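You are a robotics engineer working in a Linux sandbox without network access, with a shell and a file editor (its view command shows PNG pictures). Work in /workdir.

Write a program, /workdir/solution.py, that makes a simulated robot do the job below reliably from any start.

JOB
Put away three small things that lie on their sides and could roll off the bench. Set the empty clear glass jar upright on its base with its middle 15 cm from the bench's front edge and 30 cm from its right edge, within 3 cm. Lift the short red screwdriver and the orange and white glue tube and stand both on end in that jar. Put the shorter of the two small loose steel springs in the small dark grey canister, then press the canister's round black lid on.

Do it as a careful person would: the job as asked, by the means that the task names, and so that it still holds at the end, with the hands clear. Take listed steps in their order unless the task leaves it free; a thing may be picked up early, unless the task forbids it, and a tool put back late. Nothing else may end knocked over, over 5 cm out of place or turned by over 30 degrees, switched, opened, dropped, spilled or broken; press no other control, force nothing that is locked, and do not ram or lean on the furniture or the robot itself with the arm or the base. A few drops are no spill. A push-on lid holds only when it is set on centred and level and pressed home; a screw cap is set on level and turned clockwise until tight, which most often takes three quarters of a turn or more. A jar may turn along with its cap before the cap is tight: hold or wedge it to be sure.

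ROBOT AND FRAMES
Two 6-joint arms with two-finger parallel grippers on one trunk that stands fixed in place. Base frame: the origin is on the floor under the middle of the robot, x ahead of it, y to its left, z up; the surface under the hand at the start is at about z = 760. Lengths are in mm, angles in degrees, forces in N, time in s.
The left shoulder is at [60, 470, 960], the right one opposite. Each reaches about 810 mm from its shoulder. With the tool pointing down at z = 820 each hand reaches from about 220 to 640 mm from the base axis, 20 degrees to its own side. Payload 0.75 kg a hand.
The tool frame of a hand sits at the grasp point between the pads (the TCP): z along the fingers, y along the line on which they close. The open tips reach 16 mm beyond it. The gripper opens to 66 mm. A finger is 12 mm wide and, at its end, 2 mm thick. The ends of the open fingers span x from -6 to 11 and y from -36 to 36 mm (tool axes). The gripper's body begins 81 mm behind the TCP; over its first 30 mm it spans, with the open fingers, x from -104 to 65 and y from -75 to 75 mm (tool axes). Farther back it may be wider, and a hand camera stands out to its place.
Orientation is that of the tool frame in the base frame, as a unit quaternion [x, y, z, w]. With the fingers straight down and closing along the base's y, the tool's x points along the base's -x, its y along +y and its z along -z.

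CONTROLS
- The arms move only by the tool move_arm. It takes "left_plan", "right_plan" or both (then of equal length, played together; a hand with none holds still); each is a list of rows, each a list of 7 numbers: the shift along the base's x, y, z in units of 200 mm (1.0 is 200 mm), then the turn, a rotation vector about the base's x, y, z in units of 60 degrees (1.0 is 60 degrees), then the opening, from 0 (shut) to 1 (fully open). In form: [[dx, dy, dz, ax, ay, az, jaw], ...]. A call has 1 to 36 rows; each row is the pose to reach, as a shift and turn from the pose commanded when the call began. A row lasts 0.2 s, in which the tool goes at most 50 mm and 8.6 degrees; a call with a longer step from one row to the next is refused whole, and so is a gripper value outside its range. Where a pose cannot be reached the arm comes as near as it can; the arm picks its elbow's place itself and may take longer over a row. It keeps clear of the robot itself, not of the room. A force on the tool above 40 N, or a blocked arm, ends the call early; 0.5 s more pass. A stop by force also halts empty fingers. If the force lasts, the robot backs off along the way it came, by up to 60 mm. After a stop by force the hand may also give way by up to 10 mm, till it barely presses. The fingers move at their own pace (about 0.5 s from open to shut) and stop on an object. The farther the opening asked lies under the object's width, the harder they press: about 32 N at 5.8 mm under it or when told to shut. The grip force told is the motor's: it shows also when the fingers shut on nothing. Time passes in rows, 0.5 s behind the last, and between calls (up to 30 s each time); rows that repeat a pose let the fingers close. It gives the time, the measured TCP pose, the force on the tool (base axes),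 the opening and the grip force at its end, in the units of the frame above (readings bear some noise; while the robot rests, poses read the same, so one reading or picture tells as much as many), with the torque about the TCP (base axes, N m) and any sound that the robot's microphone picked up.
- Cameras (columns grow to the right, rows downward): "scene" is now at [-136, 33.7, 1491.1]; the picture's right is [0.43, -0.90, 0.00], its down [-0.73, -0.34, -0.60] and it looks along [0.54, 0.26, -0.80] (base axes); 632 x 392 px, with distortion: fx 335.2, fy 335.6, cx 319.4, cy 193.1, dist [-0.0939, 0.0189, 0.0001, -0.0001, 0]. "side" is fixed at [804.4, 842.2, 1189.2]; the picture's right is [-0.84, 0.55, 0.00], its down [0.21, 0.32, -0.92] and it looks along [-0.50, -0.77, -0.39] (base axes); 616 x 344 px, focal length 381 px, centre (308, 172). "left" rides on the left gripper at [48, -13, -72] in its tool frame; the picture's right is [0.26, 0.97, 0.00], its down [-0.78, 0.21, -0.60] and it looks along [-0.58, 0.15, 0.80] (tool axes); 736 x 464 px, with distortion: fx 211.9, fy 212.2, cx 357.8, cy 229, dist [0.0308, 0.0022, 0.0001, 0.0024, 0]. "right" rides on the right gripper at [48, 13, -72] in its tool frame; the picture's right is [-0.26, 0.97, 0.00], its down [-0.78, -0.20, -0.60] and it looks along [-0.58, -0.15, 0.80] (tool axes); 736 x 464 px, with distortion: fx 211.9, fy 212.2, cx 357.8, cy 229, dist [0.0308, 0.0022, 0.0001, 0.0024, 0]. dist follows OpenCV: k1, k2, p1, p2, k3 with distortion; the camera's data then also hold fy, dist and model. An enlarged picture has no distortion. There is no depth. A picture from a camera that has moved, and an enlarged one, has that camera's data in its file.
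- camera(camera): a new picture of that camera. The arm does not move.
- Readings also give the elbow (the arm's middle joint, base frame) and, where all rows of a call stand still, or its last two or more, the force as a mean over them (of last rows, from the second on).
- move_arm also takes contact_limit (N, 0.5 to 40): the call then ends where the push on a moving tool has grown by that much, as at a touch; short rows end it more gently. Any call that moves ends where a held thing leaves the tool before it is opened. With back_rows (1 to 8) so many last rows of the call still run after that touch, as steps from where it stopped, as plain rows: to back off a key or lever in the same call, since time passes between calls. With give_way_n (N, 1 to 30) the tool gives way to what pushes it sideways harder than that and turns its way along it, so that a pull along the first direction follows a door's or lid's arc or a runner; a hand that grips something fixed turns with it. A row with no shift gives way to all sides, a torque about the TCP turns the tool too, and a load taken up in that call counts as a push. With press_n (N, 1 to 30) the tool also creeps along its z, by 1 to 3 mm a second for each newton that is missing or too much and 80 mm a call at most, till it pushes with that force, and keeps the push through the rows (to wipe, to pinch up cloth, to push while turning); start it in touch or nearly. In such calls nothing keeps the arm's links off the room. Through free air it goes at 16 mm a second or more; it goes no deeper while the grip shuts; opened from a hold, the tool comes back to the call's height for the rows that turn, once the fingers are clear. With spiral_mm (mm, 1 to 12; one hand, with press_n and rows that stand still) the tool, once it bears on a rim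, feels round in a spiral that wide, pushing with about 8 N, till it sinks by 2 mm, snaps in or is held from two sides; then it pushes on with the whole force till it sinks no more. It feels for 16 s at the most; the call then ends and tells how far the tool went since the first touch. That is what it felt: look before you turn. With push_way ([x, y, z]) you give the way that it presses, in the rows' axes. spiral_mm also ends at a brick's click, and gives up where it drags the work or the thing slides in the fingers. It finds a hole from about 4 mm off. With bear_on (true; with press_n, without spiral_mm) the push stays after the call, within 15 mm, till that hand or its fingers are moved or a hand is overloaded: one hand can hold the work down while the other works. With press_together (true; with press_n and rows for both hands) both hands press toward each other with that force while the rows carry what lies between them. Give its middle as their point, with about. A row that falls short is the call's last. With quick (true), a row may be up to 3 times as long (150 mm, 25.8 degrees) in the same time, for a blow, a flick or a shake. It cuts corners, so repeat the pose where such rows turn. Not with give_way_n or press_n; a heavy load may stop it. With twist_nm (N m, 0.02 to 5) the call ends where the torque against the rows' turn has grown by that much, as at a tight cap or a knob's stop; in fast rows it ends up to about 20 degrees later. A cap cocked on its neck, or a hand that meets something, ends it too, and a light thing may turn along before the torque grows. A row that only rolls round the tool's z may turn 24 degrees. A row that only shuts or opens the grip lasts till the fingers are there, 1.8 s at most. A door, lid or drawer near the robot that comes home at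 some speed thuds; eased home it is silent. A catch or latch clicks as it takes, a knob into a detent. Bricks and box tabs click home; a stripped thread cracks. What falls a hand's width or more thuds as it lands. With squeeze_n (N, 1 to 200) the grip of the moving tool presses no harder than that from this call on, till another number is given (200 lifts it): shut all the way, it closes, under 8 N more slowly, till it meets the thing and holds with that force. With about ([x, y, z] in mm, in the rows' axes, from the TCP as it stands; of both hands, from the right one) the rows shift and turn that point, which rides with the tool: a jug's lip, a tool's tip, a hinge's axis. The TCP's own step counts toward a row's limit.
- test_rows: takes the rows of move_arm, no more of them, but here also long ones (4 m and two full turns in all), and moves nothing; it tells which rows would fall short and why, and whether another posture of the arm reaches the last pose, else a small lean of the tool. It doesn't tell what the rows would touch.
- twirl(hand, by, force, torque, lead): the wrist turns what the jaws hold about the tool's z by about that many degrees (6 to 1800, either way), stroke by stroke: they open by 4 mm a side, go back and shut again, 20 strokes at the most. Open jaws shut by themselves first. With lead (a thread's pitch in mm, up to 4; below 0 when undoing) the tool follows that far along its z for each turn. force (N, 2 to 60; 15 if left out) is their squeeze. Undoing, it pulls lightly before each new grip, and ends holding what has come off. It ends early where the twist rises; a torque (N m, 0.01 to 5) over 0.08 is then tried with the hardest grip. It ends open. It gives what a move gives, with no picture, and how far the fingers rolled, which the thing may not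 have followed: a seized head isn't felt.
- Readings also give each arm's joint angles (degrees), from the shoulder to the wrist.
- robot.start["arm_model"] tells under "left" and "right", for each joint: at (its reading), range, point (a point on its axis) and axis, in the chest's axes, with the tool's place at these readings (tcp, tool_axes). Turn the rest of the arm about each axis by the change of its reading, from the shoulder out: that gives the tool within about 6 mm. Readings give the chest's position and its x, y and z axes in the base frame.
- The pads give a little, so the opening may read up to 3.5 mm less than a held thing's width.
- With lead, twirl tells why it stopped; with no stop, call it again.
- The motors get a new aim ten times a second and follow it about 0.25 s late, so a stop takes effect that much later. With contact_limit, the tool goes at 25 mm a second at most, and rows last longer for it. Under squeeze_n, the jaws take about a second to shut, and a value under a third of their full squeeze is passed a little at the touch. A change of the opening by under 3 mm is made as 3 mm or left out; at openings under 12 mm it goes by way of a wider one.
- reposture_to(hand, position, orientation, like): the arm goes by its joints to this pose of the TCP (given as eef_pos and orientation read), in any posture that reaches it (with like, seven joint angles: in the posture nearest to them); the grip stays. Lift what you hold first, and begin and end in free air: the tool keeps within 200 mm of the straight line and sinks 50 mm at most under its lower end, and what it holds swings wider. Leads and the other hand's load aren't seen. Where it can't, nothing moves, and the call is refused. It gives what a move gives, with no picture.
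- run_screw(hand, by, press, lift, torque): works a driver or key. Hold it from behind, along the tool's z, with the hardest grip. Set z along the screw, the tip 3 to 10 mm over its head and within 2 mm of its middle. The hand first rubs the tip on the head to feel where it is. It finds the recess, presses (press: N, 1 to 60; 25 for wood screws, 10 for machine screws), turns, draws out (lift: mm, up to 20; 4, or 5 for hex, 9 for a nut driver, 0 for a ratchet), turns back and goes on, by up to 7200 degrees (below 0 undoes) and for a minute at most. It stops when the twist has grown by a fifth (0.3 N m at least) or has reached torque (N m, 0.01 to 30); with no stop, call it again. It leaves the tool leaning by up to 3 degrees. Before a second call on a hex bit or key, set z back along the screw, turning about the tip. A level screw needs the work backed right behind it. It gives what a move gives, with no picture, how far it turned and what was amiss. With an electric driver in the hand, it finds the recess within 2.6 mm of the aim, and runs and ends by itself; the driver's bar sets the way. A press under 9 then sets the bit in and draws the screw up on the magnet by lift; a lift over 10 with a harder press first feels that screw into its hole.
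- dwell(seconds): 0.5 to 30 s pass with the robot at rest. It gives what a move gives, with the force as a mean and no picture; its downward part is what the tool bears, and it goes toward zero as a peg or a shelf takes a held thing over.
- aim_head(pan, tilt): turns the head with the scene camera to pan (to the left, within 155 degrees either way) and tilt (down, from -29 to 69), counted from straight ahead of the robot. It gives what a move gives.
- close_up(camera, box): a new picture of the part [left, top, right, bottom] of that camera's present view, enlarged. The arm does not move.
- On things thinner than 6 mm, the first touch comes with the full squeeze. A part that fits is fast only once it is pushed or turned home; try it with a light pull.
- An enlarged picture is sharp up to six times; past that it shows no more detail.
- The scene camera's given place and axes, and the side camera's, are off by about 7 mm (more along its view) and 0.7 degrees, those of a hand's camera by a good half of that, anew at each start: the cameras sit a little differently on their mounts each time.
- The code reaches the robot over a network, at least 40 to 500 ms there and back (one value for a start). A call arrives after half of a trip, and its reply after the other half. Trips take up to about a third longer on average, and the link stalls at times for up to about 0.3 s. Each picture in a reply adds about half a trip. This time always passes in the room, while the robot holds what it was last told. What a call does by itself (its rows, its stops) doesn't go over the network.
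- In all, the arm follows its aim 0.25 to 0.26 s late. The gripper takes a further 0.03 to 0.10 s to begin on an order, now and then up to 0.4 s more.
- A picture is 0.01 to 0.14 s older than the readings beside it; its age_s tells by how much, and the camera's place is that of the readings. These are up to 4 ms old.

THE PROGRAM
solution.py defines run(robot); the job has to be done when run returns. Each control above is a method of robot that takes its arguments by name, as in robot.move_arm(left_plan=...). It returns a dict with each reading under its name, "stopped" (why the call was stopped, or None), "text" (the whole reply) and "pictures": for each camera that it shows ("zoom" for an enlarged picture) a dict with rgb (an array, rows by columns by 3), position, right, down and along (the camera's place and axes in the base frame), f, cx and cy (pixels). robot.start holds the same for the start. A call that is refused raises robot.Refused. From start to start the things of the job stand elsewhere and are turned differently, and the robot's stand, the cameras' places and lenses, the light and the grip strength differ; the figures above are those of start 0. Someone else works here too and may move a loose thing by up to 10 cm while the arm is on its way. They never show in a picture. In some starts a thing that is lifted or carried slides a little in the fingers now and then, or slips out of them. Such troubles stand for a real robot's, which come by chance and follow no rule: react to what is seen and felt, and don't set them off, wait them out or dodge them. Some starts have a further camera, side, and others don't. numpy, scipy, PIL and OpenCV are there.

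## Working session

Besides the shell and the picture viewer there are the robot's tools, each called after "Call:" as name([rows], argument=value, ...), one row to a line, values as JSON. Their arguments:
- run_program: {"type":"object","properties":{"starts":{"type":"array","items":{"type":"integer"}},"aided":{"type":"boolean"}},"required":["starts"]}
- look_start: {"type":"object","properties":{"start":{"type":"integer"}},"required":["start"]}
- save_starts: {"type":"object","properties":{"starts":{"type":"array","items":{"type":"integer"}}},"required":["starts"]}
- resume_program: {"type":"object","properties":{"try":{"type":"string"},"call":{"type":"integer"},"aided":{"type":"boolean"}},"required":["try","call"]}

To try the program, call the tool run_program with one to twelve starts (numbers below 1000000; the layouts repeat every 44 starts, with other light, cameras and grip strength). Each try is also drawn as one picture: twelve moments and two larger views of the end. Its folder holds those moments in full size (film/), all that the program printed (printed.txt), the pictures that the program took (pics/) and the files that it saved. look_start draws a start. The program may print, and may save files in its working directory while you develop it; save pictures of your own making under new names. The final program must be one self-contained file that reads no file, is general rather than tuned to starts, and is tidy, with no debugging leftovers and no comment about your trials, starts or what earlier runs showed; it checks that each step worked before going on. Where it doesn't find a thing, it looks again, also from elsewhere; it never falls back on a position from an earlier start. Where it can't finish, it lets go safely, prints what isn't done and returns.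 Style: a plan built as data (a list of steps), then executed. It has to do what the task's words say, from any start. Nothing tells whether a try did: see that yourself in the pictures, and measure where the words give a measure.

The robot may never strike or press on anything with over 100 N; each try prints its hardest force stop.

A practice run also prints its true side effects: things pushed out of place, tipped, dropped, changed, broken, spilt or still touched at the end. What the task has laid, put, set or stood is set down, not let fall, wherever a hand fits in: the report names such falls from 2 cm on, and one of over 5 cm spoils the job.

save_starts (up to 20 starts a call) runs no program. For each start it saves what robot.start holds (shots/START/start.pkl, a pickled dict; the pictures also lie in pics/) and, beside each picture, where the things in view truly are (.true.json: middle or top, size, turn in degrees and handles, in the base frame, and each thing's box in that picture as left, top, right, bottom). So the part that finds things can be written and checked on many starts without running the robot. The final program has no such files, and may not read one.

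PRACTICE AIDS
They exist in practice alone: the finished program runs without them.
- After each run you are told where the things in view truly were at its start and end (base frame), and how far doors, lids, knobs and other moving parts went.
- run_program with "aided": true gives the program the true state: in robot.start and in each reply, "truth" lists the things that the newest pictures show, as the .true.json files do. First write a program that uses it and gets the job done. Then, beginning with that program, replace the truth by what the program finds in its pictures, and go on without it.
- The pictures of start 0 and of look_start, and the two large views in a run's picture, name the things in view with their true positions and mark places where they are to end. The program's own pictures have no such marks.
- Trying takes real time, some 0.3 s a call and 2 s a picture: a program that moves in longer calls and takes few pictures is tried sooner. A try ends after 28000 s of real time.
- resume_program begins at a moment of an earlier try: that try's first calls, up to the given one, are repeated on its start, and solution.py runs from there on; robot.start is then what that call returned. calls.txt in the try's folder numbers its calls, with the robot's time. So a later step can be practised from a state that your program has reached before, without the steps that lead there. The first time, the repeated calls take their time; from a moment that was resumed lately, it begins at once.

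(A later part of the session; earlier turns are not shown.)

```bash
cd /workdir && ls && wc -l src/* && cat src/a_core.py src/b_robot.py
```

```text
ba.py
ba_006_start10.pkl
ba_006_start3.pkl
build.py
calib1.py
devwrap.py
dry.py
exp1.py
exp2.py
exp3.py
exp4.py
exp5.py
exp6.py
exp7.py
exp8.py
fing.py
fing2.py
fitk.py
fr.pkl
fr.py
fr2.py
geo.py
lg.py
lib0.py
mont.py
off.py
pics
plot.py
ref10.npy
ref3.npy
refits.pkl
runs
s7.py
shots
solution.py
src
start0
stops.py
t1.py
t10.py
t11.py
t12.py
t13.py
t14.py
t15.py
t16.py
t17.py
t18.py
t19.py
t2.py
t20.py
t21.py
t22.py
t23.py
t24.py
t25.py
t26.py
t3.py
t4.py
t5.py
t6.py
t7.py
t8.py
t9.py
tab.py
v
  323 src/a_core.py
  146 src/b_robot.py
  191 src/c_calib.py
  324 src/d_vision.py
   77 src/e_bench.py
  379 src/f_hands.py
  492 src/g_job.py
 1932 total
"""Put the screwdriver and the glue tube in the jar and the short spring in the canister.

The arms' readings are off by joint offsets, so the program first calibrates both arms and
the cameras against each other from pictures of the bench. All later poses are true poses in
the base frame (mm, radians unless a name says degrees), held as 4 x 4 matrices.
"""
import collections
import contextlib
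import copy
import itertools

import cv2
import numpy as np
from scipy import ndimage
from scipy.spatial import ConvexHull
from scipy.spatial.transform import Rotation

TABLE = 760.0
UP = np.array([0.0, 0.0, 1.0])
OPEN = 66.0
PADS = np.array([3.0, 0.0, 16.0])  # middle between the ends of the fingers, in the tool frame
# Cross sections of one finger: tool z, half width along x, inner and outer face along y.
FINGER = np.array([[16, 5.5, 0, 1.6], [0, 11, 1.4, 8], [-20, 18, 3.2, 17],
                   [-40, 26, 5, 25], [-55, 30, 6.3, 27], [-78, 30, 6.3, 27]])


class Trouble(Exception):
    """A step did not work out."""


# ---------------------------------------------------------------- geometry

def unit(v):
    v = np.asarray(v, float)
    return v / np.linalg.norm(v, axis=-1, keepdims=True)


def rot(vector):
    return cv2.Rodrigues(np.asarray(vector, float))[0]


def rotvec(matrix):
    return Rotation.from_matrix(matrix[:3, :3]).as_rotvec()


def pose(rotation, position):
    matrix = np.eye(4)
    matrix[:3, :3], matrix[:3, 3] = rotation, position
    return matrix


def inverse(matrix):
    return pose(matrix[:3, :3].T, -matrix[:3, :3].T @ matrix[:3, 3])


def apply(matrix, points):
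    return np.asarray(points, float) @ matrix[:3, :3].T + matrix[:3, 3]


def shifted(matrix, by):
    return pose(matrix[:3, :3], matrix[:3, 3] + by)


def difference(target, now):
    """Shift and turn (base axes) that lead from one pose to another."""
    return target[:3, 3] - now[:3, 3], rotvec(target[:3, :3] @ now[:3, :3].T)


def blend(first, last, share):
    shift, turn = difference(last, first)
    return pose(rot(turn * share) @ first[:3, :3], first[:3, 3] + shift * share)


def flat(degrees):
    """The level direction with this heading."""
    a = np.radians(degrees)
    return np.array([np.cos(a), np.sin(a), 0.0])


def heading_of(vector):
    return np.degrees(np.arctan2(vector[1], vector[0]))


def facing(heading, pitch=0.0, spin=0.0):
    """Tool axes: fingers down, swung forward by pitch along heading, spun about themselves."""
    return (rot(UP * np.radians(heading)) @ rot([0, -np.radians(pitch), 0])
            @ np.diag([-1.0, 1.0, -1.0]) @ rot(UP * np.radians(spin)))


def pads_at(rotation, point):
    """The tool pose that has the middle of the fingertips' ends at a point."""
    return pose(rotation, point - rotation @ PADS)


def skew(v):
    return np.cross(np.eye(3), np.asarray(v)[..., None, :])


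def fingers(gap):
    """Corners of the cross sections of both fingers in the tool frame."""
    return np.array([[[PADS[0] + sx * half, side * (gap / 2 + y), z]
                      for z, half, *faces in FINGER for sx in (-1, 1) for y in faces]
                     for side in (-1, 1)])


def block(*ranges):
    """Points all through a box."""
    return np.array(list(itertools.product(*(np.linspace(low, high, int((high - low) / 20) + 2)
                                             for low, high in ranges))))


# The rest of a hand in the tool frame: finger rail, camera, camera bracket and wrist.
HAND = [block((-30, 30), (-75, 75), (-111, -78)), block((30, 65), (-32, 32), (-111, -77)),
        block((-104, -30), (-25, 25), (-135, -81)), block((-30, 30), (-32, 32), (-225, -111))]


# ---------------------------------------------------------------- cameras

class View:
    """One picture with its camera model."""

    def __init__(self, picture, camera, joints=None):
        self.rgb = np.ascontiguousarray(picture['rgb'])
        self.camera, self.joints = camera, joints
        axes = np.array([picture['right'], picture['down'], picture['along']], float).T
        self.told = pose(Rotation.from_matrix(axes).as_matrix(), picture['position'])
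        self.pose = self.told
        self.focal = np.array([picture['f'], picture.get('fy', picture['f'])], float)
        self.middle = np.array([picture['cx'], picture['cy']], float)
        dist = picture.get('dist')
        self.dist = np.zeros(5) if dist is None else np.array(dist, float)
        self.size = np.array(self.rgb.shape[1::-1])
        self.free = np.full(self.rgb.shape[:2], 255, np.uint8)
        self.blockers = []

    @property
    def place(self):
        return self.pose[:3, 3]

    def project(self, points):
        """Pixels of base-frame points; far outside the picture for those behind the camera."""
        q = (np.asarray(points, float) - self.place) @ self.pose[:3, :3]
        depth = np.maximum(q[..., 2], 1e-3)
        x, y = np.clip(q[..., 0] / depth, -4, 4), np.clip(q[..., 1] / depth, -4, 4)
        if self.dist.any():
            k1, k2, p1, p2, k3 = self.dist
            r2 = x * x + y * y
            gain = 1 + r2 * (k1 + r2 * (k2 + r2 * k3))
            x, y = (x * gain + 2 * p1 * x * y + p2 * (r2 + 2 * x * x),
                    y * gain + 2 * p2 * x * y + p1 * (r2 + 2 * y * y))
        return np.stack([x, y], -1) * self.focal + self.middle

    def sample(self, image, points, smooth=True):
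        """Values of an image of this view at base-frame points (0 outside the picture)."""
        pixels = self.project(points).astype(np.float32)
        count = pixels.size // 2
        grid = np.zeros((-(-count // 1024) * 1024, 2), np.float32)
        grid[:count] = pixels.reshape(-1, 2)
        found = cv2.remap(image, grid.reshape(-1, 1024, 2), None,
                          cv2.INTER_LINEAR if smooth else cv2.INTER_NEAREST)
        tail = image.shape[2:]
        return found.reshape((-1,) + tail)[:count].reshape(pixels.shape[:-1] + tail)

    def sees(self, points):
        return self.sample(self.free, points, smooth=False) > 0

    def scale(self, points):
        """Pixels per mm at these points."""
        return self.focal[0] / np.maximum((points - self.place) @ self.pose[:3, 2], 20)

    def crop(self, point, radius):
        """The part of the view that shows a ball round a point, or None."""
        pixels = self.project(point + radius * np.array(list(itertools.product((-1, 1), repeat=3))))
        low = np.clip(pixels.min(0), 0, self.size).astype(int)
        high = np.clip(pixels.max(0), 0, self.size).astype(int)
        if (high - low).min() < 8:
            return None
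        part = copy.copy(self)
        window = slice(low[1], high[1]), slice(low[0], high[0])
        part.rgb, part.free = self.rgb[window].copy(), self.free[window].copy()
        part.middle, part.size = self.middle - low, high - low
        return part

    def balance(self):
        """Scale the colours so that the bench top comes out an even light grey."""
        grid = plane_grid((240, 680), (-160, 460), TABLE, 4)
        colours = np.float32(self.sample(self.rgb, grid)[self.sees(grid)])
        colours = colours[colours.min(1) > np.maximum(0.7 * colours.max(1), 70)]
        if len(colours) > 40:
            white = np.median(colours[colours.sum(1) >= np.median(colours.sum(1))], 0)
            self.rgb = np.uint8(np.clip(self.rgb * (200 / np.maximum(white, 90)), 0, 255))

    def hide(self, points, margin=0.0):
        """Note a convex body that hides what lies behind it."""
        ahead = points[unit(points - self.place) @ self.pose[:3, 2] > 0.1]
        if len(ahead) >= 3:
            self.blockers.append(ConvexHull(points).equations - [0, 0, 0, margin])
            hull = cv2.convexHull(np.int32(np.clip(self.project(ahead), -9000, 9000)))
            cv2.fillConvexPoly(self.free, hull, 0)
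            cv2.polylines(self.free, [hull], True, 0, int(2 * margin * self.scale(ahead[0])) + 1)

    def shows(self, points, border):
        """Which points lie inside the picture by border pixels, with no known body before them."""
        pixels = self.project(points)
        shown = ((pixels > border) & (pixels < self.size - 1 - border)).all(1)
        for faces in self.blockers:
            rate = (points - self.place) @ faces[:, :3].T + 1e-9
            share = -(faces[:, :3] @ self.place + faces[:, 3]) / rate
            enters, leaves = np.where(rate < 0, share, 0).max(1), np.where(rate > 0, share, 1).min(1)
            shown &= enters >= np.minimum(leaves, 1)
        return shown


def plane_grid(x_range, y_range, z, step):
    """Points of a level grid; rows run along y, columns along x."""
    x, y = np.meshgrid(np.arange(*x_range, step), np.arange(*y_range, step))
    return np.stack([x, y, np.full_like(x, z)], -1).astype(float)


# ---------------------------------------------------------------- arms

class Arm:
    """Kinematics of one arm, with the calibrated difference between read and true pose."""
    JOINTS = [0, 1, 3, 4, 5, 6]

    def __init__(self, name, start):
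        model = start['arm_model'][name]
        chest = pose(np.array(start['chest axes']).T, start['chest position'])
        pick = lambda key: np.array([model[key][j] for j in self.JOINTS], float)
        self.name = name
        self.axes = unit(pick('axis')) @ chest[:3, :3].T
        self.points = apply(chest, pick('point'))
        self.zero, self.limits = np.radians(pick('at')), np.radians(pick('range'))
        tool_axes = Rotation.from_matrix(np.array(model['tool_axes']).T).as_matrix()
        self.tool = chest @ pose(tool_axes, model['tcp'])
        self.offsets = np.zeros(8)
        self.read(start)
        self.commanded, self.jaw = self.told, min(self.gap / OPEN, 1.0)
        self.lead, self.bias, self.doubt = np.zeros(6), np.zeros(6), 1.0
        self.load = None

    def read(self, reply):
        name = self.name
        self.joints = np.radians(reply[name + '_joint angles'])[self.JOINTS]
        self.told = pose(Rotation.from_quat(reply[name + '_orientation']).as_matrix(),
                         reply[name + '_eef_pos'])
        self.gap = reply[name + '_finger_gap']
        self.force = np.array(reply[name + '_contact_force'])

    def chain(self, joints):
        """Joint axes, points on them and the tool pose."""
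        turn, shift = np.eye(3), np.zeros(3)
        axes, points = np.empty((6, 3)), np.empty((6, 3))
        for j, angle in enumerate(joints - self.zero):
            axes[j], points[j] = turn @ self.axes[j], turn @ self.points[j] + shift
            turn = turn @ rot(self.axes[j] * angle)
            shift = points[j] - turn @ self.points[j]
        return axes, points, pose(turn, shift) @ self.tool

    def error_terms(self, joints):
        """Joint errors per calibration number: six offsets, sag of shoulder and elbow."""
        axes, points, tool = self.chain(joints)
        hand = apply(tool, [0, 0, -130])
        terms = np.c_[np.eye(6), np.zeros((6, 2))]
        for k, j in enumerate((1, 2)):
            terms[j, 6 + k] = axes[j] @ np.cross(hand - points[j], -UP) / 300
        return terms

    def correction(self, joints):
        """The rigid motion that takes read poses to true ones in this posture."""
        true = joints + self.error_terms(joints) @ self.offsets
        return self.chain(true)[2] @ inverse(self.chain(joints)[2])

    @property
    def pose(self):
        return self.correction(self.joints) @ self.told

    def solve(self, target, seed):
        """Joint angles near the seed that give this read pose, or None."""
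        joints = np.array(seed, float)
        for _ in range(40):
            axes, points, tool = self.chain(joints)
            shift, turn = difference(target, tool)
            if np.linalg.norm(shift) < 0.02 and np.linalg.norm(turn) < 2e-4:
                return joints
            jacobian = np.r_[np.cross(axes, tool[:3, 3] - points).T, 200 * axes.T]
            step = np.linalg.solve(jacobian.T @ jacobian + 4 * np.eye(6),
                                   jacobian.T @ np.r_[shift, 200 * turn])
            joints += step * min(1.0, 0.5 / np.abs(step).max())
        return None

    def posture(self, target, margin=3.0):
        """Read joint angles for a true pose (elbow up, wrist bent down), or None."""
        wrist = apply(target, [0, 0, -200]) - self.points[0]
        seed = np.radians([0, 20, 75, 0, 85, 0])
        now = self.chain(seed)[1][4] - self.points[0]
        seed[0] += self.axes[0, 2] * np.radians(heading_of(wrist) - heading_of(now))
        axes, _, tool = self.chain(seed)
        seed[5] += axes[5] @ rotvec(target[:3, :3] @ tool[:3, :3].T)
        joints = self.solve(target, seed)
        if joints is None:
            return None
        joints -= self.error_terms(joints) @ self.offsets
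        joints = (joints + np.pi) % (2 * np.pi) - np.pi
        return joints if self.room(joints) > margin and joints[4] > 0.15 else None

    def command_for(self, told, joints):
        """The command that brings the arm to a read pose against its friction and sag.

        Each joint's lead runs from -1 to 1 over the band in which its friction holds it still.
        """
        tool = self.chain(joints)[2]
        load = np.hypot(*(apply(tool, [0, 0, -150]) - self.points[1])[:2]) / 500
        lag = self.lead * [0.1, 0.72 + 0.45 * load, 0.45, 0.05, 0.2, 0.15]
        lag[1] -= 1.3 * load
        aim = self.chain(joints + np.radians(lag))[2] @ inverse(tool) @ told
        return pose(rot(self.bias[3:]) @ aim[:3, :3], aim[:3, 3] + self.bias[:3])

    def room(self, joints):
        """Degrees to the nearest joint limit; a stretched elbow counts as one."""
        spare = np.degrees(np.minimum(joints - self.limits[:, 0], self.limits[:, 1] - joints))
        spare[2] -= 14
        return spare.min()


class Body:
    """Moves the arms to true poses and takes calibrated pictures."""

    def __init__(self, robot):
        self.robot = robot
        self.arms = {name: Arm(name, robot.start) for name in ('left', 'right')}
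        self.mounts = {name: np.zeros(6) for name in ('left', 'right', 'scene')}
        self.lenses = {name: View(robot.start['pictures'][name], name) for name in self.mounts}
        self.on_hand = {name: inverse(arm.told) @ self.lenses[name].told
                        for name, arm in self.arms.items()}
        self.reply, self.sounds = robot.start, ''

    def call(self, control, **arguments):
        try:
            self.reply = getattr(self.robot, control)(**arguments)
        except self.robot.Refused as refusal:
            raise Trouble(f'{control} was refused: {refusal}')
        for arm in self.arms.values():
            arm.read(self.reply)
        self.sounds += str(self.reply.get('heard', ''))
        return self.reply

    # ---- pictures

    def locate(self, view):
        """Give a view its calibrated camera pose."""
        mount = self.mounts[view.camera]
        view.pose = view.told @ pose(rot(mount[:3]), mount[3:])
        if view.joints is not None:
            view.pose = self.arms[view.camera].correction(view.joints) @ view.pose
        return view

    def finish(self, picture, camera):
        arm = self.arms.get(camera)
        view = self.locate(View(picture, camera, arm.joints.copy() if arm else None))
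        for other in self.arms.values():
            for points in fingers(other.gap):
                view.hide(apply(other.pose, points[points[:, 2] > -60]), 1.2)
            for points in HAND if other is not arm else ():
                view.hide(apply(other.pose, points))
        view.balance()
        return view

    def look(self, camera):
        self.lenses[camera] = self.finish(self.robot.camera(camera=camera)['pictures'][camera], camera)
        return self.lenses[camera]

    def eye(self, camera, tool=None):
        """The camera's model at its present place, or with its hand at a true pose."""
        view = copy.copy(self.lenses[camera])
        view.free, view.blockers = np.full_like(view.free, 255), []
        if camera in self.arms:
            mount = self.mounts[camera]
            tool = self.arms[camera].pose if tool is None else tool
            view.pose = tool @ self.on_hand[camera] @ pose(rot(mount[:3]), mount[3:])
        return view

    def zoom(self, camera, point, radius):
        """An enlarged picture of a ball round a point."""
        view = self.eye(camera)
        rim = point + radius * np.r_[view.pose[:3, :2].T, -view.pose[:3, :2].T]
        pixels = view.project(rim)
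        share = np.clip((np.ptp(pixels, axis=0) / view.size).max(), 1 / 6, 0.9)
        span = np.ceil(view.size * share)
        corner = np.clip(np.round(pixels.mean(0) - span / 2), 0, view.size - 1 - span)
        box = [int(n) for n in (*corner, *(corner + span))]
        return self.finish(self.robot.close_up(camera=camera, box=box)['pictures']['zoom'], camera)

    # ---- motion

    def play(self, arm, poses, **options):
        """Run commanded poses as rows; returns why the call stopped, or None."""
        rows, last = [], arm.commanded
        for target in poses:
            shift, turn = difference(target, last)
            count = int(max(np.linalg.norm(shift) / 48, np.degrees(np.linalg.norm(turn)) / 8.2)) + 1
            rows += [blend(last, target, (k + 1) / count) for k in range(count)]
            last = target
        for first in range(0, len(rows), 36):
            part = rows[first:first + 36]
            steps = [difference(target, arm.commanded) for target in part]
            plan = [[*map(float, shift / 200), *map(float, np.degrees(turn) / 60), float(arm.jaw)]
                    for shift, turn in steps]
            stopped = self.call('move_arm', **{arm.name + '_plan': plan}, **options)['stopped']
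            if stopped:
                arm.commanded, arm.doubt = arm.told, 1.0
                return stopped
            arm.commanded = part[-1]
        return None

    def route(self, arm, targets, stride):
        """Read poses and joints along straight lines through true poses."""
        path, now, joints = [], arm.told, arm.solve(arm.told, arm.joints)
        joints = arm.joints if joints is None else joints
        for target in targets:
            goal = arm.posture(target, margin=0)
            if goal is None:
                raise Trouble(f'the {arm.name} hand cannot reach {target[:3, 3].round()}')
            end = inverse(arm.correction(goal)) @ target
            exact = arm.solve(end, goal)
            goal = goal if exact is None else exact
            shift = end[:3, 3] - now[:3, 3]
            between = lambda share: arm.chain(joints + (goal - joints) * share)[2]
            sweep = sum(np.linalg.norm(difference(between((k + 1) / 6), between(k / 6))[1])
                        for k in range(6))
            count = int(np.ceil(max(np.linalg.norm(shift) / stride, np.degrees(sweep) / 6.5, 1)))
            seed = joints
            for share in np.arange(1, count + 1) / count:
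                turn = between(share) if sweep > 0.2 and share < 1 else blend(now, end, share)
                told = pose(turn[:3, :3], now[:3, 3] + shift * share)
                exact = arm.solve(told, seed)
                seed = joints + (goal - joints) * share if exact is None else exact
                path.append((told, seed))
            now, joints = end, goal
        return path

    def go(self, arm, *targets, stride=40.0, free=True, **options):
        """Move through true poses; in free air the miss at the end corrects later commands."""
        path = self.route(arm, targets, stride)
        poses, last = [], arm.solve(arm.told, arm.joints)
        for told, joints in path:
            step = joints - (arm.joints if last is None else last)
            arm.lead = np.clip(arm.lead + step / np.radians(0.08), -1, 1)
            poses.append(arm.command_for(told, joints))
            last = joints
        stopped = self.play(arm, poses + poses[-1:], **options)
        if free and not stopped:
            shift, turn = difference(path[-1][0], arm.told)
            arm.bias += arm.doubt * np.r_[np.clip(shift, -15, 15), np.clip(turn, -0.03, 0.03) / 2]
            arm.doubt = 0.55
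        return stopped

    def press(self, arm, force, **options):
        """Creep down and push with a force; returns how far the tool sank."""
        before = arm.told
        if not self.play(arm, [arm.commanded] * 15, press_n=force, push_way=[0, 0, -1], **options):
            arm.commanded, arm.doubt = shifted(arm.commanded, UP * (arm.told - before)[2, 3]), 1.0
        return before[2, 3] - arm.told[2, 3]

    def jaws(self, arm, gap, **options):
        """Set the opening in mm and wait for the fingers."""
        arm.jaw = np.clip(gap / OPEN, 0, 1)
        self.play(arm, [arm.commanded] * 2, **options)
        return arm.gap
```

```bash
cd /workdir && cat src/c_calib.py src/d_vision.py
```

```text
# ---------------------------------------------------------------- calibration

TOUCH_NOISE = 0.4


def below(u, v):
    """Directions of a stereographic map of everything under a camera."""
    r2 = u * u + v * v
    return np.stack([2 * u, 2 * v, r2 - 1], -1) / (1 + r2)[..., None]


def landmarks(view):
    """Distinct spots of a view: their rays (camera axes) and their upright SIFT descriptions."""
    step = 0.5 / view.focal[0]
    u, v = np.meshgrid(*[np.arange(-0.9, 0.9, 0.01)] * 2)
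    seen = view.sees(view.place + 1000 * below(u, v))
    u, v = np.meshgrid(np.arange(u[seen].min(), u[seen].max(), step),
                       np.arange(v[seen].min(), v[seen].max(), step))
    points = view.place + 1000 * below(u, v)
    grey = view.sample(cv2.cvtColor(view.rgb, cv2.COLOR_RGB2GRAY), points)
    usable = cv2.erode(np.uint8(view.sees(points)), np.ones((7, 7), np.uint8))
    sift = cv2.SIFT_create(contrastThreshold=0.015)
    spots = {}
    for spot in sift.detect(grey, usable):
        if spot.size < 14:
            spot.angle = 0
            spots[round(spot.pt[0]), round(spot.pt[1]), round(spot.size)] = spot
    spots, looks = sift.compute(grey, sorted(spots.values(), key=lambda s: -s.response)[:1200])
    if looks is None:
        return np.zeros((0, 3)), np.zeros((0, 128), np.float32)
    at = (np.array([spot.pt for spot in spots]) - 0.25) * step + [u[0, 0], v[0, 0]]
    return below(*at.T) @ view.pose[:3, :3], np.sqrt(looks / looks.sum(1, keepdims=True))


def link_landmarks(views, found, slack):
    """Lists of (view, landmark) that show the same spot; slack is the angle that a ray may miss."""
    pairs = []
    for i, j in itertools.combinations(range(len(views)), 2):
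        (rays_a, looks_a), (rays_b, looks_b) = found[i], found[j]
        if min(len(rays_a), len(rays_b)) < 20 or np.allclose(views[i].place, views[j].place):
            continue
        a, b = (np.float32(rays @ view.pose[:3, :3].T)
                for rays, view in ((rays_a, views[i]), (rays_b, views[j])))
        base = np.float32(unit(views[j].place - views[i].place))
        across = unit(np.cross(base, a)).astype(np.float32) @ b.T
        fits = ((np.abs(across) < slack) & (a @ b.T > 0.75)
                & ((a @ base)[:, None] - (b @ base)[None] > -slack))
        alike = np.where(fits, looks_a @ looks_b.T, 0)
        rows, best = np.arange(len(alike)), alike.argmax(1)
        first, mutual = alike[rows, best], alike.argmax(0)[best] == rows
        alike[rows, best] = 0
        good = mutual & (first > 0.92) & (1 - first < 0.55 * (1 - alike.max(1)))
        rows, best = rows[good], best[good]
        if len(rows) < 12:
            continue
        if slack > 0.05:
            u, v = rays_a[rows], rays_b[best]
            _, agree = cv2.findEssentialMat(u[:, :2] / u[:, 2:], v[:, :2] / v[:, 2:], np.eye(3),
                                            cv2.RANSAC, 0.99, 0.003, 300)
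            if agree is None or agree.sum() < 11:
                continue
            rows, best = rows[agree.ravel() > 0], best[agree.ravel() > 0]
        pairs += [(-first[x], (i, x), (j, y)) for x, y in zip(rows, best)]
    tracks = {}
    for _, one, other in sorted(pairs):
        a, b = (tracks.setdefault(key, dict([key])) for key in (one, other))
        if not a.keys() & b.keys():
            a.update(b)
            tracks.update({key: a for key in b.items()})
    return [list(t.items()) for t in {id(t): t for t in tracks.values()}.values() if len(t) >= 3]


def adjust(body, views, found, slack, touches=()):
    """Fit joint offsets, camera mounts and landmark places to all pictures at once.

    Touches are (arm, joints, read pose) of shut fingers resting on the bench.
    Returns how many well-fitting landmarks each view shows.
    """
    tracks = link_landmarks(views, found, slack)
    if len(tracks) < 50:
        return np.zeros(len(views), int)
    which = np.array([i for track in tracks for i, _ in track])
    spot = np.array([k for k, track in enumerate(tracks) for _ in track])
    rays = np.array([found[i][0][x] for track in tracks for i, x in track])
    firsts = np.flatnonzero(np.diff(spot, prepend=-1))
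    poses = np.array([view.pose for view in views])[which]
    seen = np.einsum('nij,nj->ni', poses[:, :3, :3], rays)
    range_ = np.minimum((poses[:, 2, 3] - TABLE - 20) / np.maximum(-seen[:, 2], 0.1), 1500)
    places = (np.add.reduceat(poses[:, :3, 3] + seen * range_[:, None], firsts)
              / np.bincount(spot)[:, None])
    slot = {'left': 0, 'right': 14, 'scene': 20}
    spread = np.r_[np.tile(np.r_[[0.03, 0.02, 0.02, 0.05, 0.05, 0.05], [0.002] * 2,
                                 [0.006] * 3, [3.5] * 3], 2), [0.012] * 3, [8.0] * 3]
    noise = np.array([0.4 / min(view.focal[0], 500) for view in views])[which]
    noise = noise * np.array([0.6 if view.camera == 'scene' else 1 for view in views])[which]
    left, right = body.arms.values()
    numbers = np.r_[left.offsets, body.mounts['left'], right.offsets, body.mounts['right'],
                    body.mounts['scene']]
    for turn in range(20):
        for name, at in slot.items():
            body.mounts[name] = numbers[at + 8:at + 14].copy()
            if name in body.arms:
                body.arms[name].offsets = numbers[at:at + 8].copy()
        effect = np.zeros((len(views), 6, 34))
        for i, view in enumerate(views):
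            body.locate(view)
            at = slot[view.camera]
            effect[i, :3, at + 8:at + 11] = effect[i, 3:, at + 11:at + 14] = view.pose[:3, :3]
            if view.joints is not None:
                arm = body.arms[view.camera]
                terms = arm.error_terms(view.joints)
                axes, points, _ = arm.chain(view.joints + terms @ arm.offsets)
                effect[i, :, at:at + 8] = np.r_[axes.T, np.cross(axes, view.place - points).T] @ terms
        poses = np.array([view.pose for view in views])[which]
        sight = places[spot] - poses[:, :3, 3]
        length = np.linalg.norm(sight, axis=1)
        sight /= length[:, None]
        seen = np.einsum('nij,nj->ni', poses[:, :3, :3], rays)
        miss = np.linalg.norm(sight - seen, axis=1)
        scale = np.maximum(noise, 0.3 * slack * 0.7 ** turn)
        weight = 1 / np.hypot(scale, miss)
        by_place = (np.eye(3) - sight[:, :, None] * sight[:, None]) * (weight / length)[:, None, None]
        by_number = np.concatenate([skew(seen) * weight[:, None, None], -by_place], 2) @ effect[which]
        residual = (sight - seen) * weight[:, None]
        own = np.linalg.inv(np.add.reduceat(by_place @ by_place, firsts) + 1e-7 * np.eye(3))
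        cross = np.add.reduceat(by_place @ by_number, firsts)
        pull = np.add.reduceat(by_place @ residual[:, :, None], firsts)
        rows, mixed = by_number.reshape(-1, 34), cross.reshape(-1, 34)
        normal = rows.T @ rows - mixed.T @ (own @ cross).reshape(-1, 34) + np.diag(spread ** -2)
        slope = rows.T @ residual.ravel() - mixed.T @ (own @ pull).ravel() + numbers / spread ** 2
        for arm, joints, told in touches:
            tip = min(apply(arm.correction(joints) @ told, fingers(0)[0]), key=lambda point: point[2])
            axes, points, _ = arm.chain(joints)
            row, at = np.zeros(34), slot[arm.name]
            row[at:at + 8] = np.cross(axes, tip - points)[:, 2] @ arm.error_terms(joints)
            normal += np.outer(row, row) / TOUCH_NOISE ** 2
            slope += row * (tip[2] - TABLE) / TOUCH_NOISE ** 2
        step = -np.linalg.solve(normal, slope)
        numbers += step
        move = (own @ (pull + cross @ step[:, None]))[:, :, 0]
        places -= move / np.maximum(1, 3 * np.linalg.norm(move, axis=1) / length[firsts])[:, None]
    fits = miss < 2.5 * noise
    sure = np.add.reduceat(fits.astype(int), firsts) >= 3
    return np.bincount(which[fits & sure[spot]], minlength=len(views))


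PARK = {'left': pose(facing(0), [330, 500, 1060]), 'right': pose(facing(20), [300, -380, 1060])}
# Places high over the bench, each with the (heading, pitch, spin) from which a hand looks round.
SURVEY = {
    'left': [((400, 470, 1080), [(0, 0, 0), (90, 10, 0), (-80, 15, 10)]),
             ((520, 400, 1010), [(-100, 5, 0), (0, 25, 70), (70, 20, 0), (-10, -5, 0)]),
             ((400, 300, 1090), [(-30, 15, -70), (60, 20, 0), (-110, 20, -40)]),
             ((470, 200, 1030), [(-120, 20, -90), (-30, 25, 60), (30, 15, -40)]),
             ((330, 160, 1060), [(-50, 0, 0), (-130, 25, -90), (20, 25, 20)]),
             ((380, 70, 980), [(-50, 15, -90), (-50, 15, 70)])],
    'right': [((290, -130, 1070), [(50, 0, 0), (120, 20, 60), (-10, 20, -20)]),
              ((410, -70, 1020), [(50, 15, 90), (120, 25, 0), (-10, 15, 0), (50, 10, -80)]),
              ((320, 0, 1060), [(60, 15, 0), (130, 30, 70), (0, 30, -50)]),
              ((420, 90, 1050), [(60, 40, 0)]),
              ((300, 60, 970), [(70, 20, 0), (70, 20, 90), (60, 20, -80)]),
              ((330, -60, 950), [(40, -10, 0), (60, 0, -70)])]}


def survey(body):
    """Pictures of the bench from the head and from the empty hands in many postures."""
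    body.look('scene')
    views = [body.zoom('scene', np.array([x, y, TABLE]), 170) for x, y in ((420, 0), (500, 380))]
    for name, arm in body.arms.items():
        if arm.load:
            continue
        for place, turns in SURVEY[name]:
            for turn in turns:
                target = pose(facing(*turn), place)
                if arm.posture(target) is not None:
                    body.go(arm, target)
                    views.append(body.look(name))
        body.go(arm, PARK[name])
    return views


def calibrate(body, views):
    """Calibrate arms and cameras from pictures alone; returns the pictures' landmarks."""
    found = [landmarks(view) for view in views]
    for slack in (0.2, 0.008):
        counts = adjust(body, views, found, slack)
    for name in body.arms:
        if sum(count >= 15 for view, count in zip(views, counts) if view.camera == name) < 8:
            raise Trouble(f'the {name} arm could not be calibrated')
    return found


# ---------------------------------------------------------------- finding things

# A tint turns a picture (and its pixels per mm) into an image in which a thing is bright.

def darkness(rgb, scale=None):
    return -2 * np.log(rgb.mean(-1, dtype=np.float32) + 12)


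def haze(rgb, scale):
    """Darkness, scaled up for the faint edges of glass."""
    return 4 * darkness(rgb)


def greyness(rgb, scale):
    """Mid grey, as bare steel looks from afar in a picture with a white bench."""
    low, high = np.float32(rgb.min(-1)), np.float32(rgb.max(-1))
    return np.clip(np.minimum(195 - high, low - 30) / 50, 0, 1) * (low > 0.7 * high)


def redness(rgb, scale):
    r, g, b = np.moveaxis(np.float32(rgb), -1, 0)
    return np.clip((r - np.maximum(g, b) - np.abs(g - b)) / (r + 15) * 3.5 - 0.5, 0, 1)


def orangeness(rgb, scale):
    r, g, b = np.moveaxis(np.float32(rgb), -1, 0)
    return np.clip(np.minimum(r - g, 2 * (g - b)) / (r + 15) * 4.5 - 0.5, 0, 1)


def coils(rgb, scale):
    """Patches that are ribbed as finely as a spring."""
    blur = lambda image, mm: cv2.GaussianBlur(image, None, mm * scale)
    ripple = np.abs(blur(darkness(rgb), 0.14) - blur(darkness(rgb), 0.4))
    energy = blur(np.minimum(ripple, 0.12), 0.5)
    disc = cv2.getStructuringElement(cv2.MORPH_ELLIPSE, (int(2 * scale) * 2 + 1,) * 2)
    return 12 * cv2.morphologyEx(energy, cv2.MORPH_OPEN, disc)


FLANK, RIM, SEAM, MOUTH = range(4)


def flank(*profile):
    """Edges along both sides of a profile of (distance along the axis, radius)."""
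    along, radius = np.array(profile, float).T
    s = np.linspace(along[0], along[-1], int(min(np.ptp(along) / 3, 12)) + 3)[1:-1]
    slope = np.interp(s + 0.5, along, radius) - np.interp(s - 0.5, along, radius)
    return [(FLANK, a, np.interp(a, along, radius), side, -b, 1)
            for a, b in zip(s, slope) for side in (-1, 1)]


def circle_edge(kind, s, radius, outward=0, count=12):
    """Edges round a circle: a body's end (RIM), a change of paint (SEAM) or an opening (MOUTH)."""
    return [(kind, s, radius, 2 * np.pi * (k + 0.5) / count, outward, kind != SEAM)
            for k in range(count)]


def drum(low, high, radius, count, kind=RIM):
    return (flank((low, radius), (high, radius)) + circle_edge(kind, low, radius, -1, count)
            + circle_edge(kind, high, radius, 1, count))


class Thing:
    """A body of revolution whose edges show in a tint. Its axis starts at the end to go down.

    level: the height at which it is sought from above. sure: the least match that confirms it.
    lying: height of its middle and rise of its axis, if it rests on its side. faint: the contrast
    beyond which an edge is not its own. afar: its tint from far off. twin: a look-alike.
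    """

    def __init__(self, name, tint, profile, edges, level, sure,
                 lying=None, faint=np.inf, afar=None, twin=None):
        self.name, self.tint, self.edges = name, tint, np.array(edges, float)
        self.profile = np.array(profile, float)
        self.length, self.radius = self.profile.max(0)
        self.extent = np.hypot(self.length / 2, self.radius)
        self.level, self.sure, self.lying, self.faint = level, sure, lying, faint
        self.afar, self.twin = afar, twin
        self.middle = self.axis = self.vessel = None
        self.known, self.base, self.misses = False, TABLE, 0

    def at(self, s):
        return self.middle + self.axis * (s - self.length / 2)

    @property
    def frame(self):
        return pose(rot(UP * np.radians(heading_of(self.axis) if self.lying else 0)), self.middle)

    def rim_points(self):
        """Points on the surface, for telling how near it comes to others."""
        across = unit(np.cross(self.axis, [0.1, 0.7, 0.7]))
        ring = np.array([rot(self.axis * a) @ across for a in np.arange(12) * np.pi / 6])
        return np.concatenate([self.at(s) + ring * self.width(s) / 2
                               for s in np.linspace(0, self.length, 4)])

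    def distance(self, points):
        """Roughly from points to the thing's surface."""
        along = (points - self.middle) @ self.axis
        across = np.linalg.norm(points - self.middle - along[:, None] * self.axis, axis=1)
        return np.hypot(np.maximum(np.abs(along) - self.length / 2, 0),
                        np.maximum(across - self.width(along + self.length / 2) / 2, 0))

    def width(self, s):
        return 2 * np.interp(s, *self.profile.T)

    def grip_width(self, s):
        """The width between pads whose middles are at s."""
        return self.width(s + np.linspace(-6, 6, 5)).max()

    def resting(self, x, y, heading):
        """Middles and axes of the thing at rest on the bench."""
        x, y, heading = np.broadcast_arrays(x, y, heading)
        height, rise = self.lying or (self.length / 2, np.pi / 2)
        axis = np.stack([np.cos(heading) * np.cos(rise), np.sin(heading) * np.cos(rise),
                         np.full(x.shape, np.sin(rise))], -1)
        return np.stack([x, y, np.full(x.shape, self.base + height)], -1), axis

    def worth(self, contrast):
        """How well a step in the tint speaks for an edge of this thing."""
        return contrast / (np.abs(contrast) + 0.4) / (1 + (contrast / self.faint) ** 4)

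    def outline(self, middles, axes, eye):
        """For each pose: edge points as seen from the eye, their normals, and which ones show."""
        kind, s, radius, angle, axial, radial = self.edges.T
        axes = axes[:, None]
        centres = middles[:, None] + (s - self.length / 2)[:, None] * axes
        along = ((eye - centres) * axes).sum(-1)
        toward = eye - centres - along[..., None] * axes
        across = np.linalg.norm(toward, axis=-1) + 1e-6
        grazing = (radius - axial * along) / across
        angle = np.where(kind == FLANK, angle * np.arccos(np.clip(grazing, -1, 1)), angle)
        toward /= across[..., None]
        out = np.cos(angle)[..., None] * toward + np.sin(angle)[..., None] * np.cross(axes, toward)
        facing_eye = np.cos(angle) * across - radius
        shows = np.select([kind == FLANK, kind == RIM, kind == SEAM],
                          [np.abs(grazing) < 1, (facing_eye > 0) != (axial * along > 0),
                           facing_eye > 0.3 * np.hypot(along, across)], True)
        return centres + radius[:, None] * out, axial[:, None] * axes + radial[:, None] * out, shows


def match(thing, parts, middles, axes, reach):
    """Mean contrast across the thing's edges, for each pose, over (view, tint, edges in sight)."""
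    total, weight = 0, 0.1 * len(thing.edges)
    for view, image, in_sight in parts:
        points, normals, shows = thing.outline(middles, axes, view.place)
        both = points + np.array([-reach, reach])[:, None, None, None] * normals
        inside, outside = view.sample(image, both)
        total = total + (thing.worth(inside - outside) * shows * in_sight).sum(1)
        weight = weight + (shows * in_sight).sum(1)
    return total / weight


def fit(thing, views, place, steps, spreads, reaches, scan=0):
    """Climb from zeros to the numbers whose pose, place(numbers), matches the views best.

    Edges are sought within each reach (mm) in turn; numbers beyond their spreads cost a little.
    The first move may go up to scan steps along the first two numbers.
    """
    numbers = np.zeros(len(steps))
    middle = place(numbers[None])[0][0]
    crops = [view.crop(middle, thing.extent + 20) for view in views]
    crops = [(view, thing.tint(view.rgb, view.scale(middle))) for view in crops if view is not None]
    if not crops:
        return numbers, 0.0
    near = [m for m in itertools.product((0, -1, 1), repeat=len(numbers)) if np.count_nonzero(m) <= 2]
    far = [m + near[0][2:] for m in itertools.product(range(-scan, scan + 1), repeat=2)]
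    for reach in reaches:
        parts = []
        for view, image in crops:
            points = thing.outline(*place(numbers[None]), view.place)[0][0]
            pixels = reach * view.scale(middle)
            parts.append((view, cv2.GaussianBlur(image, None, max(0.6 * pixels, 0.5)),
                          view.shows(points, pixels)))
        for size in (reach, reach / 2.5):
            for _ in range(8):
                trials, far = numbers + size * steps * np.array(near + far), []
                scores = (match(thing, parts, *place(trials), reach)
                          - 0.01 * np.log1p((trials / spreads) ** 2).sum(1))
                numbers = trials[scores.argmax()]
                if scores.argmax() == 0:
                    break
    return numbers, scores.max()


def fit_closely(thing, views, place, steps, spreads):
    """Middle, axis and match from enlarged pictures, for a thing near its guess or farther off."""
    fits = [fit(thing, views, place, steps, spreads, reaches, scan) for reaches, scan in (
        ((1.5, 0.8, 0.45), 0), ((0.9, 0.45), 8), ((4.0, 2.0, 0.9, 0.45), 0))]
    numbers, score = max(fits, key=lambda found: found[1])
    middles, axes = place(numbers[None])
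    return middles[0], axes[0], score


def best_views(views, point, count):
    """The views that show a point most closely and steeply."""
    worth = [view.sees(point[None])[0] * view.scale(point) * unit(view.place - point)[2]
             for view in views]
    return [views[k] for k in np.argsort(worth)[::-1][:count] if worth[k] > 0]


def top_view(views, grid):
    """Colours of a level grid: the median over the views, of which steep ones count most."""
    colours, weights = [], []
    for view in views:
        steep = unit(view.place - grid)[..., 2]
        weight = view.sees(grid) * (steep > 0.5) * steep ** 4 * np.minimum(view.scale(grid), 1.5) ** 2
        colours.append(view.sample(view.rgb, grid))
        weights.append(np.float32(weight))
    colours, weights = np.array(colours), np.array(weights)
    order = np.argsort(colours.sum(-1, dtype=np.uint16), 0)
    running = np.cumsum(np.take_along_axis(weights, order, 0), 0)
    median = np.take_along_axis(order, (running < 0.55 * running[-1]).sum(0)[None], 0)
    return np.take_along_axis(colours, median[..., None], 0)[0], running[-1] > 0


def guesses(thing, views, x_range, y_range, count, step=1.5):
    """Likely (x, y, heading) of a thing at rest, from a top view."""
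    grid = plane_grid(x_range, y_range, TABLE + thing.level, step)
    colours, seen = top_view(views, grid)
    pad = int(thing.length / step) + 20
    image = np.pad(cv2.GaussianBlur(thing.tint(colours, 1 / step), None, 0.8), pad, 'edge')
    rows, columns = seen.shape
    best, turned = np.full(seen.shape, -1.0), np.zeros(seen.shape)
    for heading in np.radians(np.arange(0, 360, 10) if thing.lying else [0]):
        middle, axis = thing.resting(np.zeros(1), 0, heading)
        points, normals, shows = (a[0] for a in thing.outline(middle, axis, np.array([1, 1, 1e5])))
        ends = (points[:, :2] + np.array([-2, 2])[:, None, None] * normals[:, :2])[:, shows]
        score = np.zeros(seen.shape, np.float32)
        for (x0, y0), (x1, y1) in zip(*(np.round(ends / step).astype(int) + pad)):
            score += thing.worth(image[y0:y0 + rows, x0:x0 + columns] - image[y1:y1 + rows, x1:x1 + columns])
        score /= shows.sum()
        turned[score > best] = heading
        best = np.maximum(best, score)
    peaks = np.argwhere(seen & (best == ndimage.maximum_filter(best, 11)))
    peaks = peaks[np.argsort(-best[tuple(peaks.T)])[:count]]
    return [(*grid[r, c, :2], turned[r, c]) for r, c in peaks]


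def at_rest(thing, x, y, heading):
    """The place, steps and spreads for fitting a resting thing near a guess."""
    def place(numbers):
        return thing.resting(x + numbers[:, 0], y + numbers[:, 1], heading + numbers[:, 2:].sum(1))

    count = 3 if thing.lying else 2
    return place, np.array([1, 1, 2.5 / thing.length])[:count], np.array([20, 20, 1])[:count]


def fit_resting(thing, views, middle, axis):
    return fit_closely(thing, views, *at_rest(thing, *middle[:2], np.radians(heading_of(axis))))


def fit_on_end(thing, views, floor, foot):
    """Middle, axis and match of a thing that stands near foot or leans on a vessel's floor."""
    def leaning(start, turn):
        def place(numbers):
            axes = Rotation.from_rotvec(np.c_[numbers[:, 2:], np.zeros(len(numbers))] + turn).apply(UP)
            lift = thing.radius * np.linalg.norm(axes[:, :2], axis=1)
            feet = start + np.c_[numbers[:, :2], lift]
            return feet + axes * thing.length / 2, axes
        return place

    steps, spreads = np.r_[1, 1, [2.5 / thing.length] * 2], np.array([15, 15, 0.4, 0.4])
    places = [leaning(np.r_[foot[:2], floor[2]], np.zeros(3))]
    places += [leaning(floor - 14 * flat(heading), 0.6 * flat(heading + 90)) for heading in range(0, 360, 45)]
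    rough = [fit(thing, views, place, steps, spreads, (4.0, 2.0))[1] for place in places]
    return max((fit_closely(thing, views, places[k], steps, spreads) for k in {0, np.argmax(rough)}),
               key=lambda found: found[2])


def glint(view, canister):
    """How strongly bright metal shows deep inside the dark canister."""
    grid = plane_grid((-13, 13), (-13, 13), 0, 0.2)
    points = canister.at(canister.length) + grid
    lower = points + (points - view.place) * 18 / (view.place[2] - points[..., 2:])
    deep = ((np.linalg.norm(grid, axis=-1) < 12) & view.sees(points)
            & (np.linalg.norm((lower - canister.middle)[..., :2], axis=-1) < 13))
    image = view.sample(darkness(view.rgb), points)
    ripple = cv2.GaussianBlur(image, None, 8) - cv2.GaussianBlur(image, None, 1.5)
    return np.percentile(ripple[deep], 98) if deep.sum() > 2000 else 0.0


def search(thing, views, x_range, y_range, count=20):
    """Fitted (middle, axis, match) for the likely places of a thing, the best first."""
    thing = copy.copy(thing)
    thing.tint = thing.afar or thing.tint
    fits = []
    for x, y, heading in guesses(thing, views, x_range, y_range, count):
        place, *rest = at_rest(thing, x, y, heading)
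        nearest = best_views(views, np.array([x, y, TABLE + thing.level]), 8)
        numbers, score = fit(thing, nearest, place, *rest, (2.5, 1.2))
        fits.append((*(item[0] for item in place(numbers[None])), score))
    fits.sort(key=lambda found: -found[2])
    return [found for k, found in enumerate(fits)
            if all(np.linalg.norm(found[0] - better[0]) > 12 for better in fits[:k])]


HANDLE = [(0, 7), (2, 9.6), (6, 12), (12, 13.3), (16, 13.4), (24, 12.6), (32, 10.8), (40, 8.8),
          (47, 8.1), (54, 8.8), (59, 9.6), (62, 9)]


def spring_of(name, length, twin=None):
    return Thing(name, coils, [(0, 4.3), (length, 4.3)], drum(0, length, 4, 24),
                 level=4, sure=0.23, lying=(4.3, 0), afar=greyness, twin=twin)


def things():
    return {
        'jar': Thing('glass jar', haze, [(0, 31), (65, 31)], drum(0, 65, 31, 32),
                     level=3, sure=0.3, faint=4),
        'canister': Thing('canister', darkness, [(0, 15.5), (49, 15.5)],
                          drum(0, 48.5, 15.5, 12) + circle_edge(MOUTH, 48.5, 14.2, count=36),
                          level=49, sure=0.3),
        'lid': Thing('canister lid', darkness, [(0, 17.7), (7, 17.7)], drum(0, 6.7, 17.3, 36),
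                     level=5, sure=0.3),
        'screwdriver': Thing('screwdriver', redness, HANDLE + [(62.5, 2.7), (86, 2.7), (94, 0.5)],
                             flank(*HANDLE) + circle_edge(RIM, 0, 7, -1)
                             + circle_edge(RIM, 62, 9, 1), level=11, sure=0.22, lying=(10.2, -0.1)),
        'tube': Thing('glue tube', orangeness,
                      [(0, 4.9), (15, 4.9), (20, 7.5), (53, 7.5), (57.3, 1.5)],
                      drum(0, 15, 4.9, 8) + drum(22.3, 31.3, 7.5, 10, SEAM)
                      + drum(34.8, 40.8, 7.5, 10, SEAM) + drum(48, 52.8, 7.5, 10, SEAM),
                      level=10, sure=0.3, lying=(7.5, 0)),
        'spring': spring_of('short spring', 26.5, spring_of('long spring', 42))}
```

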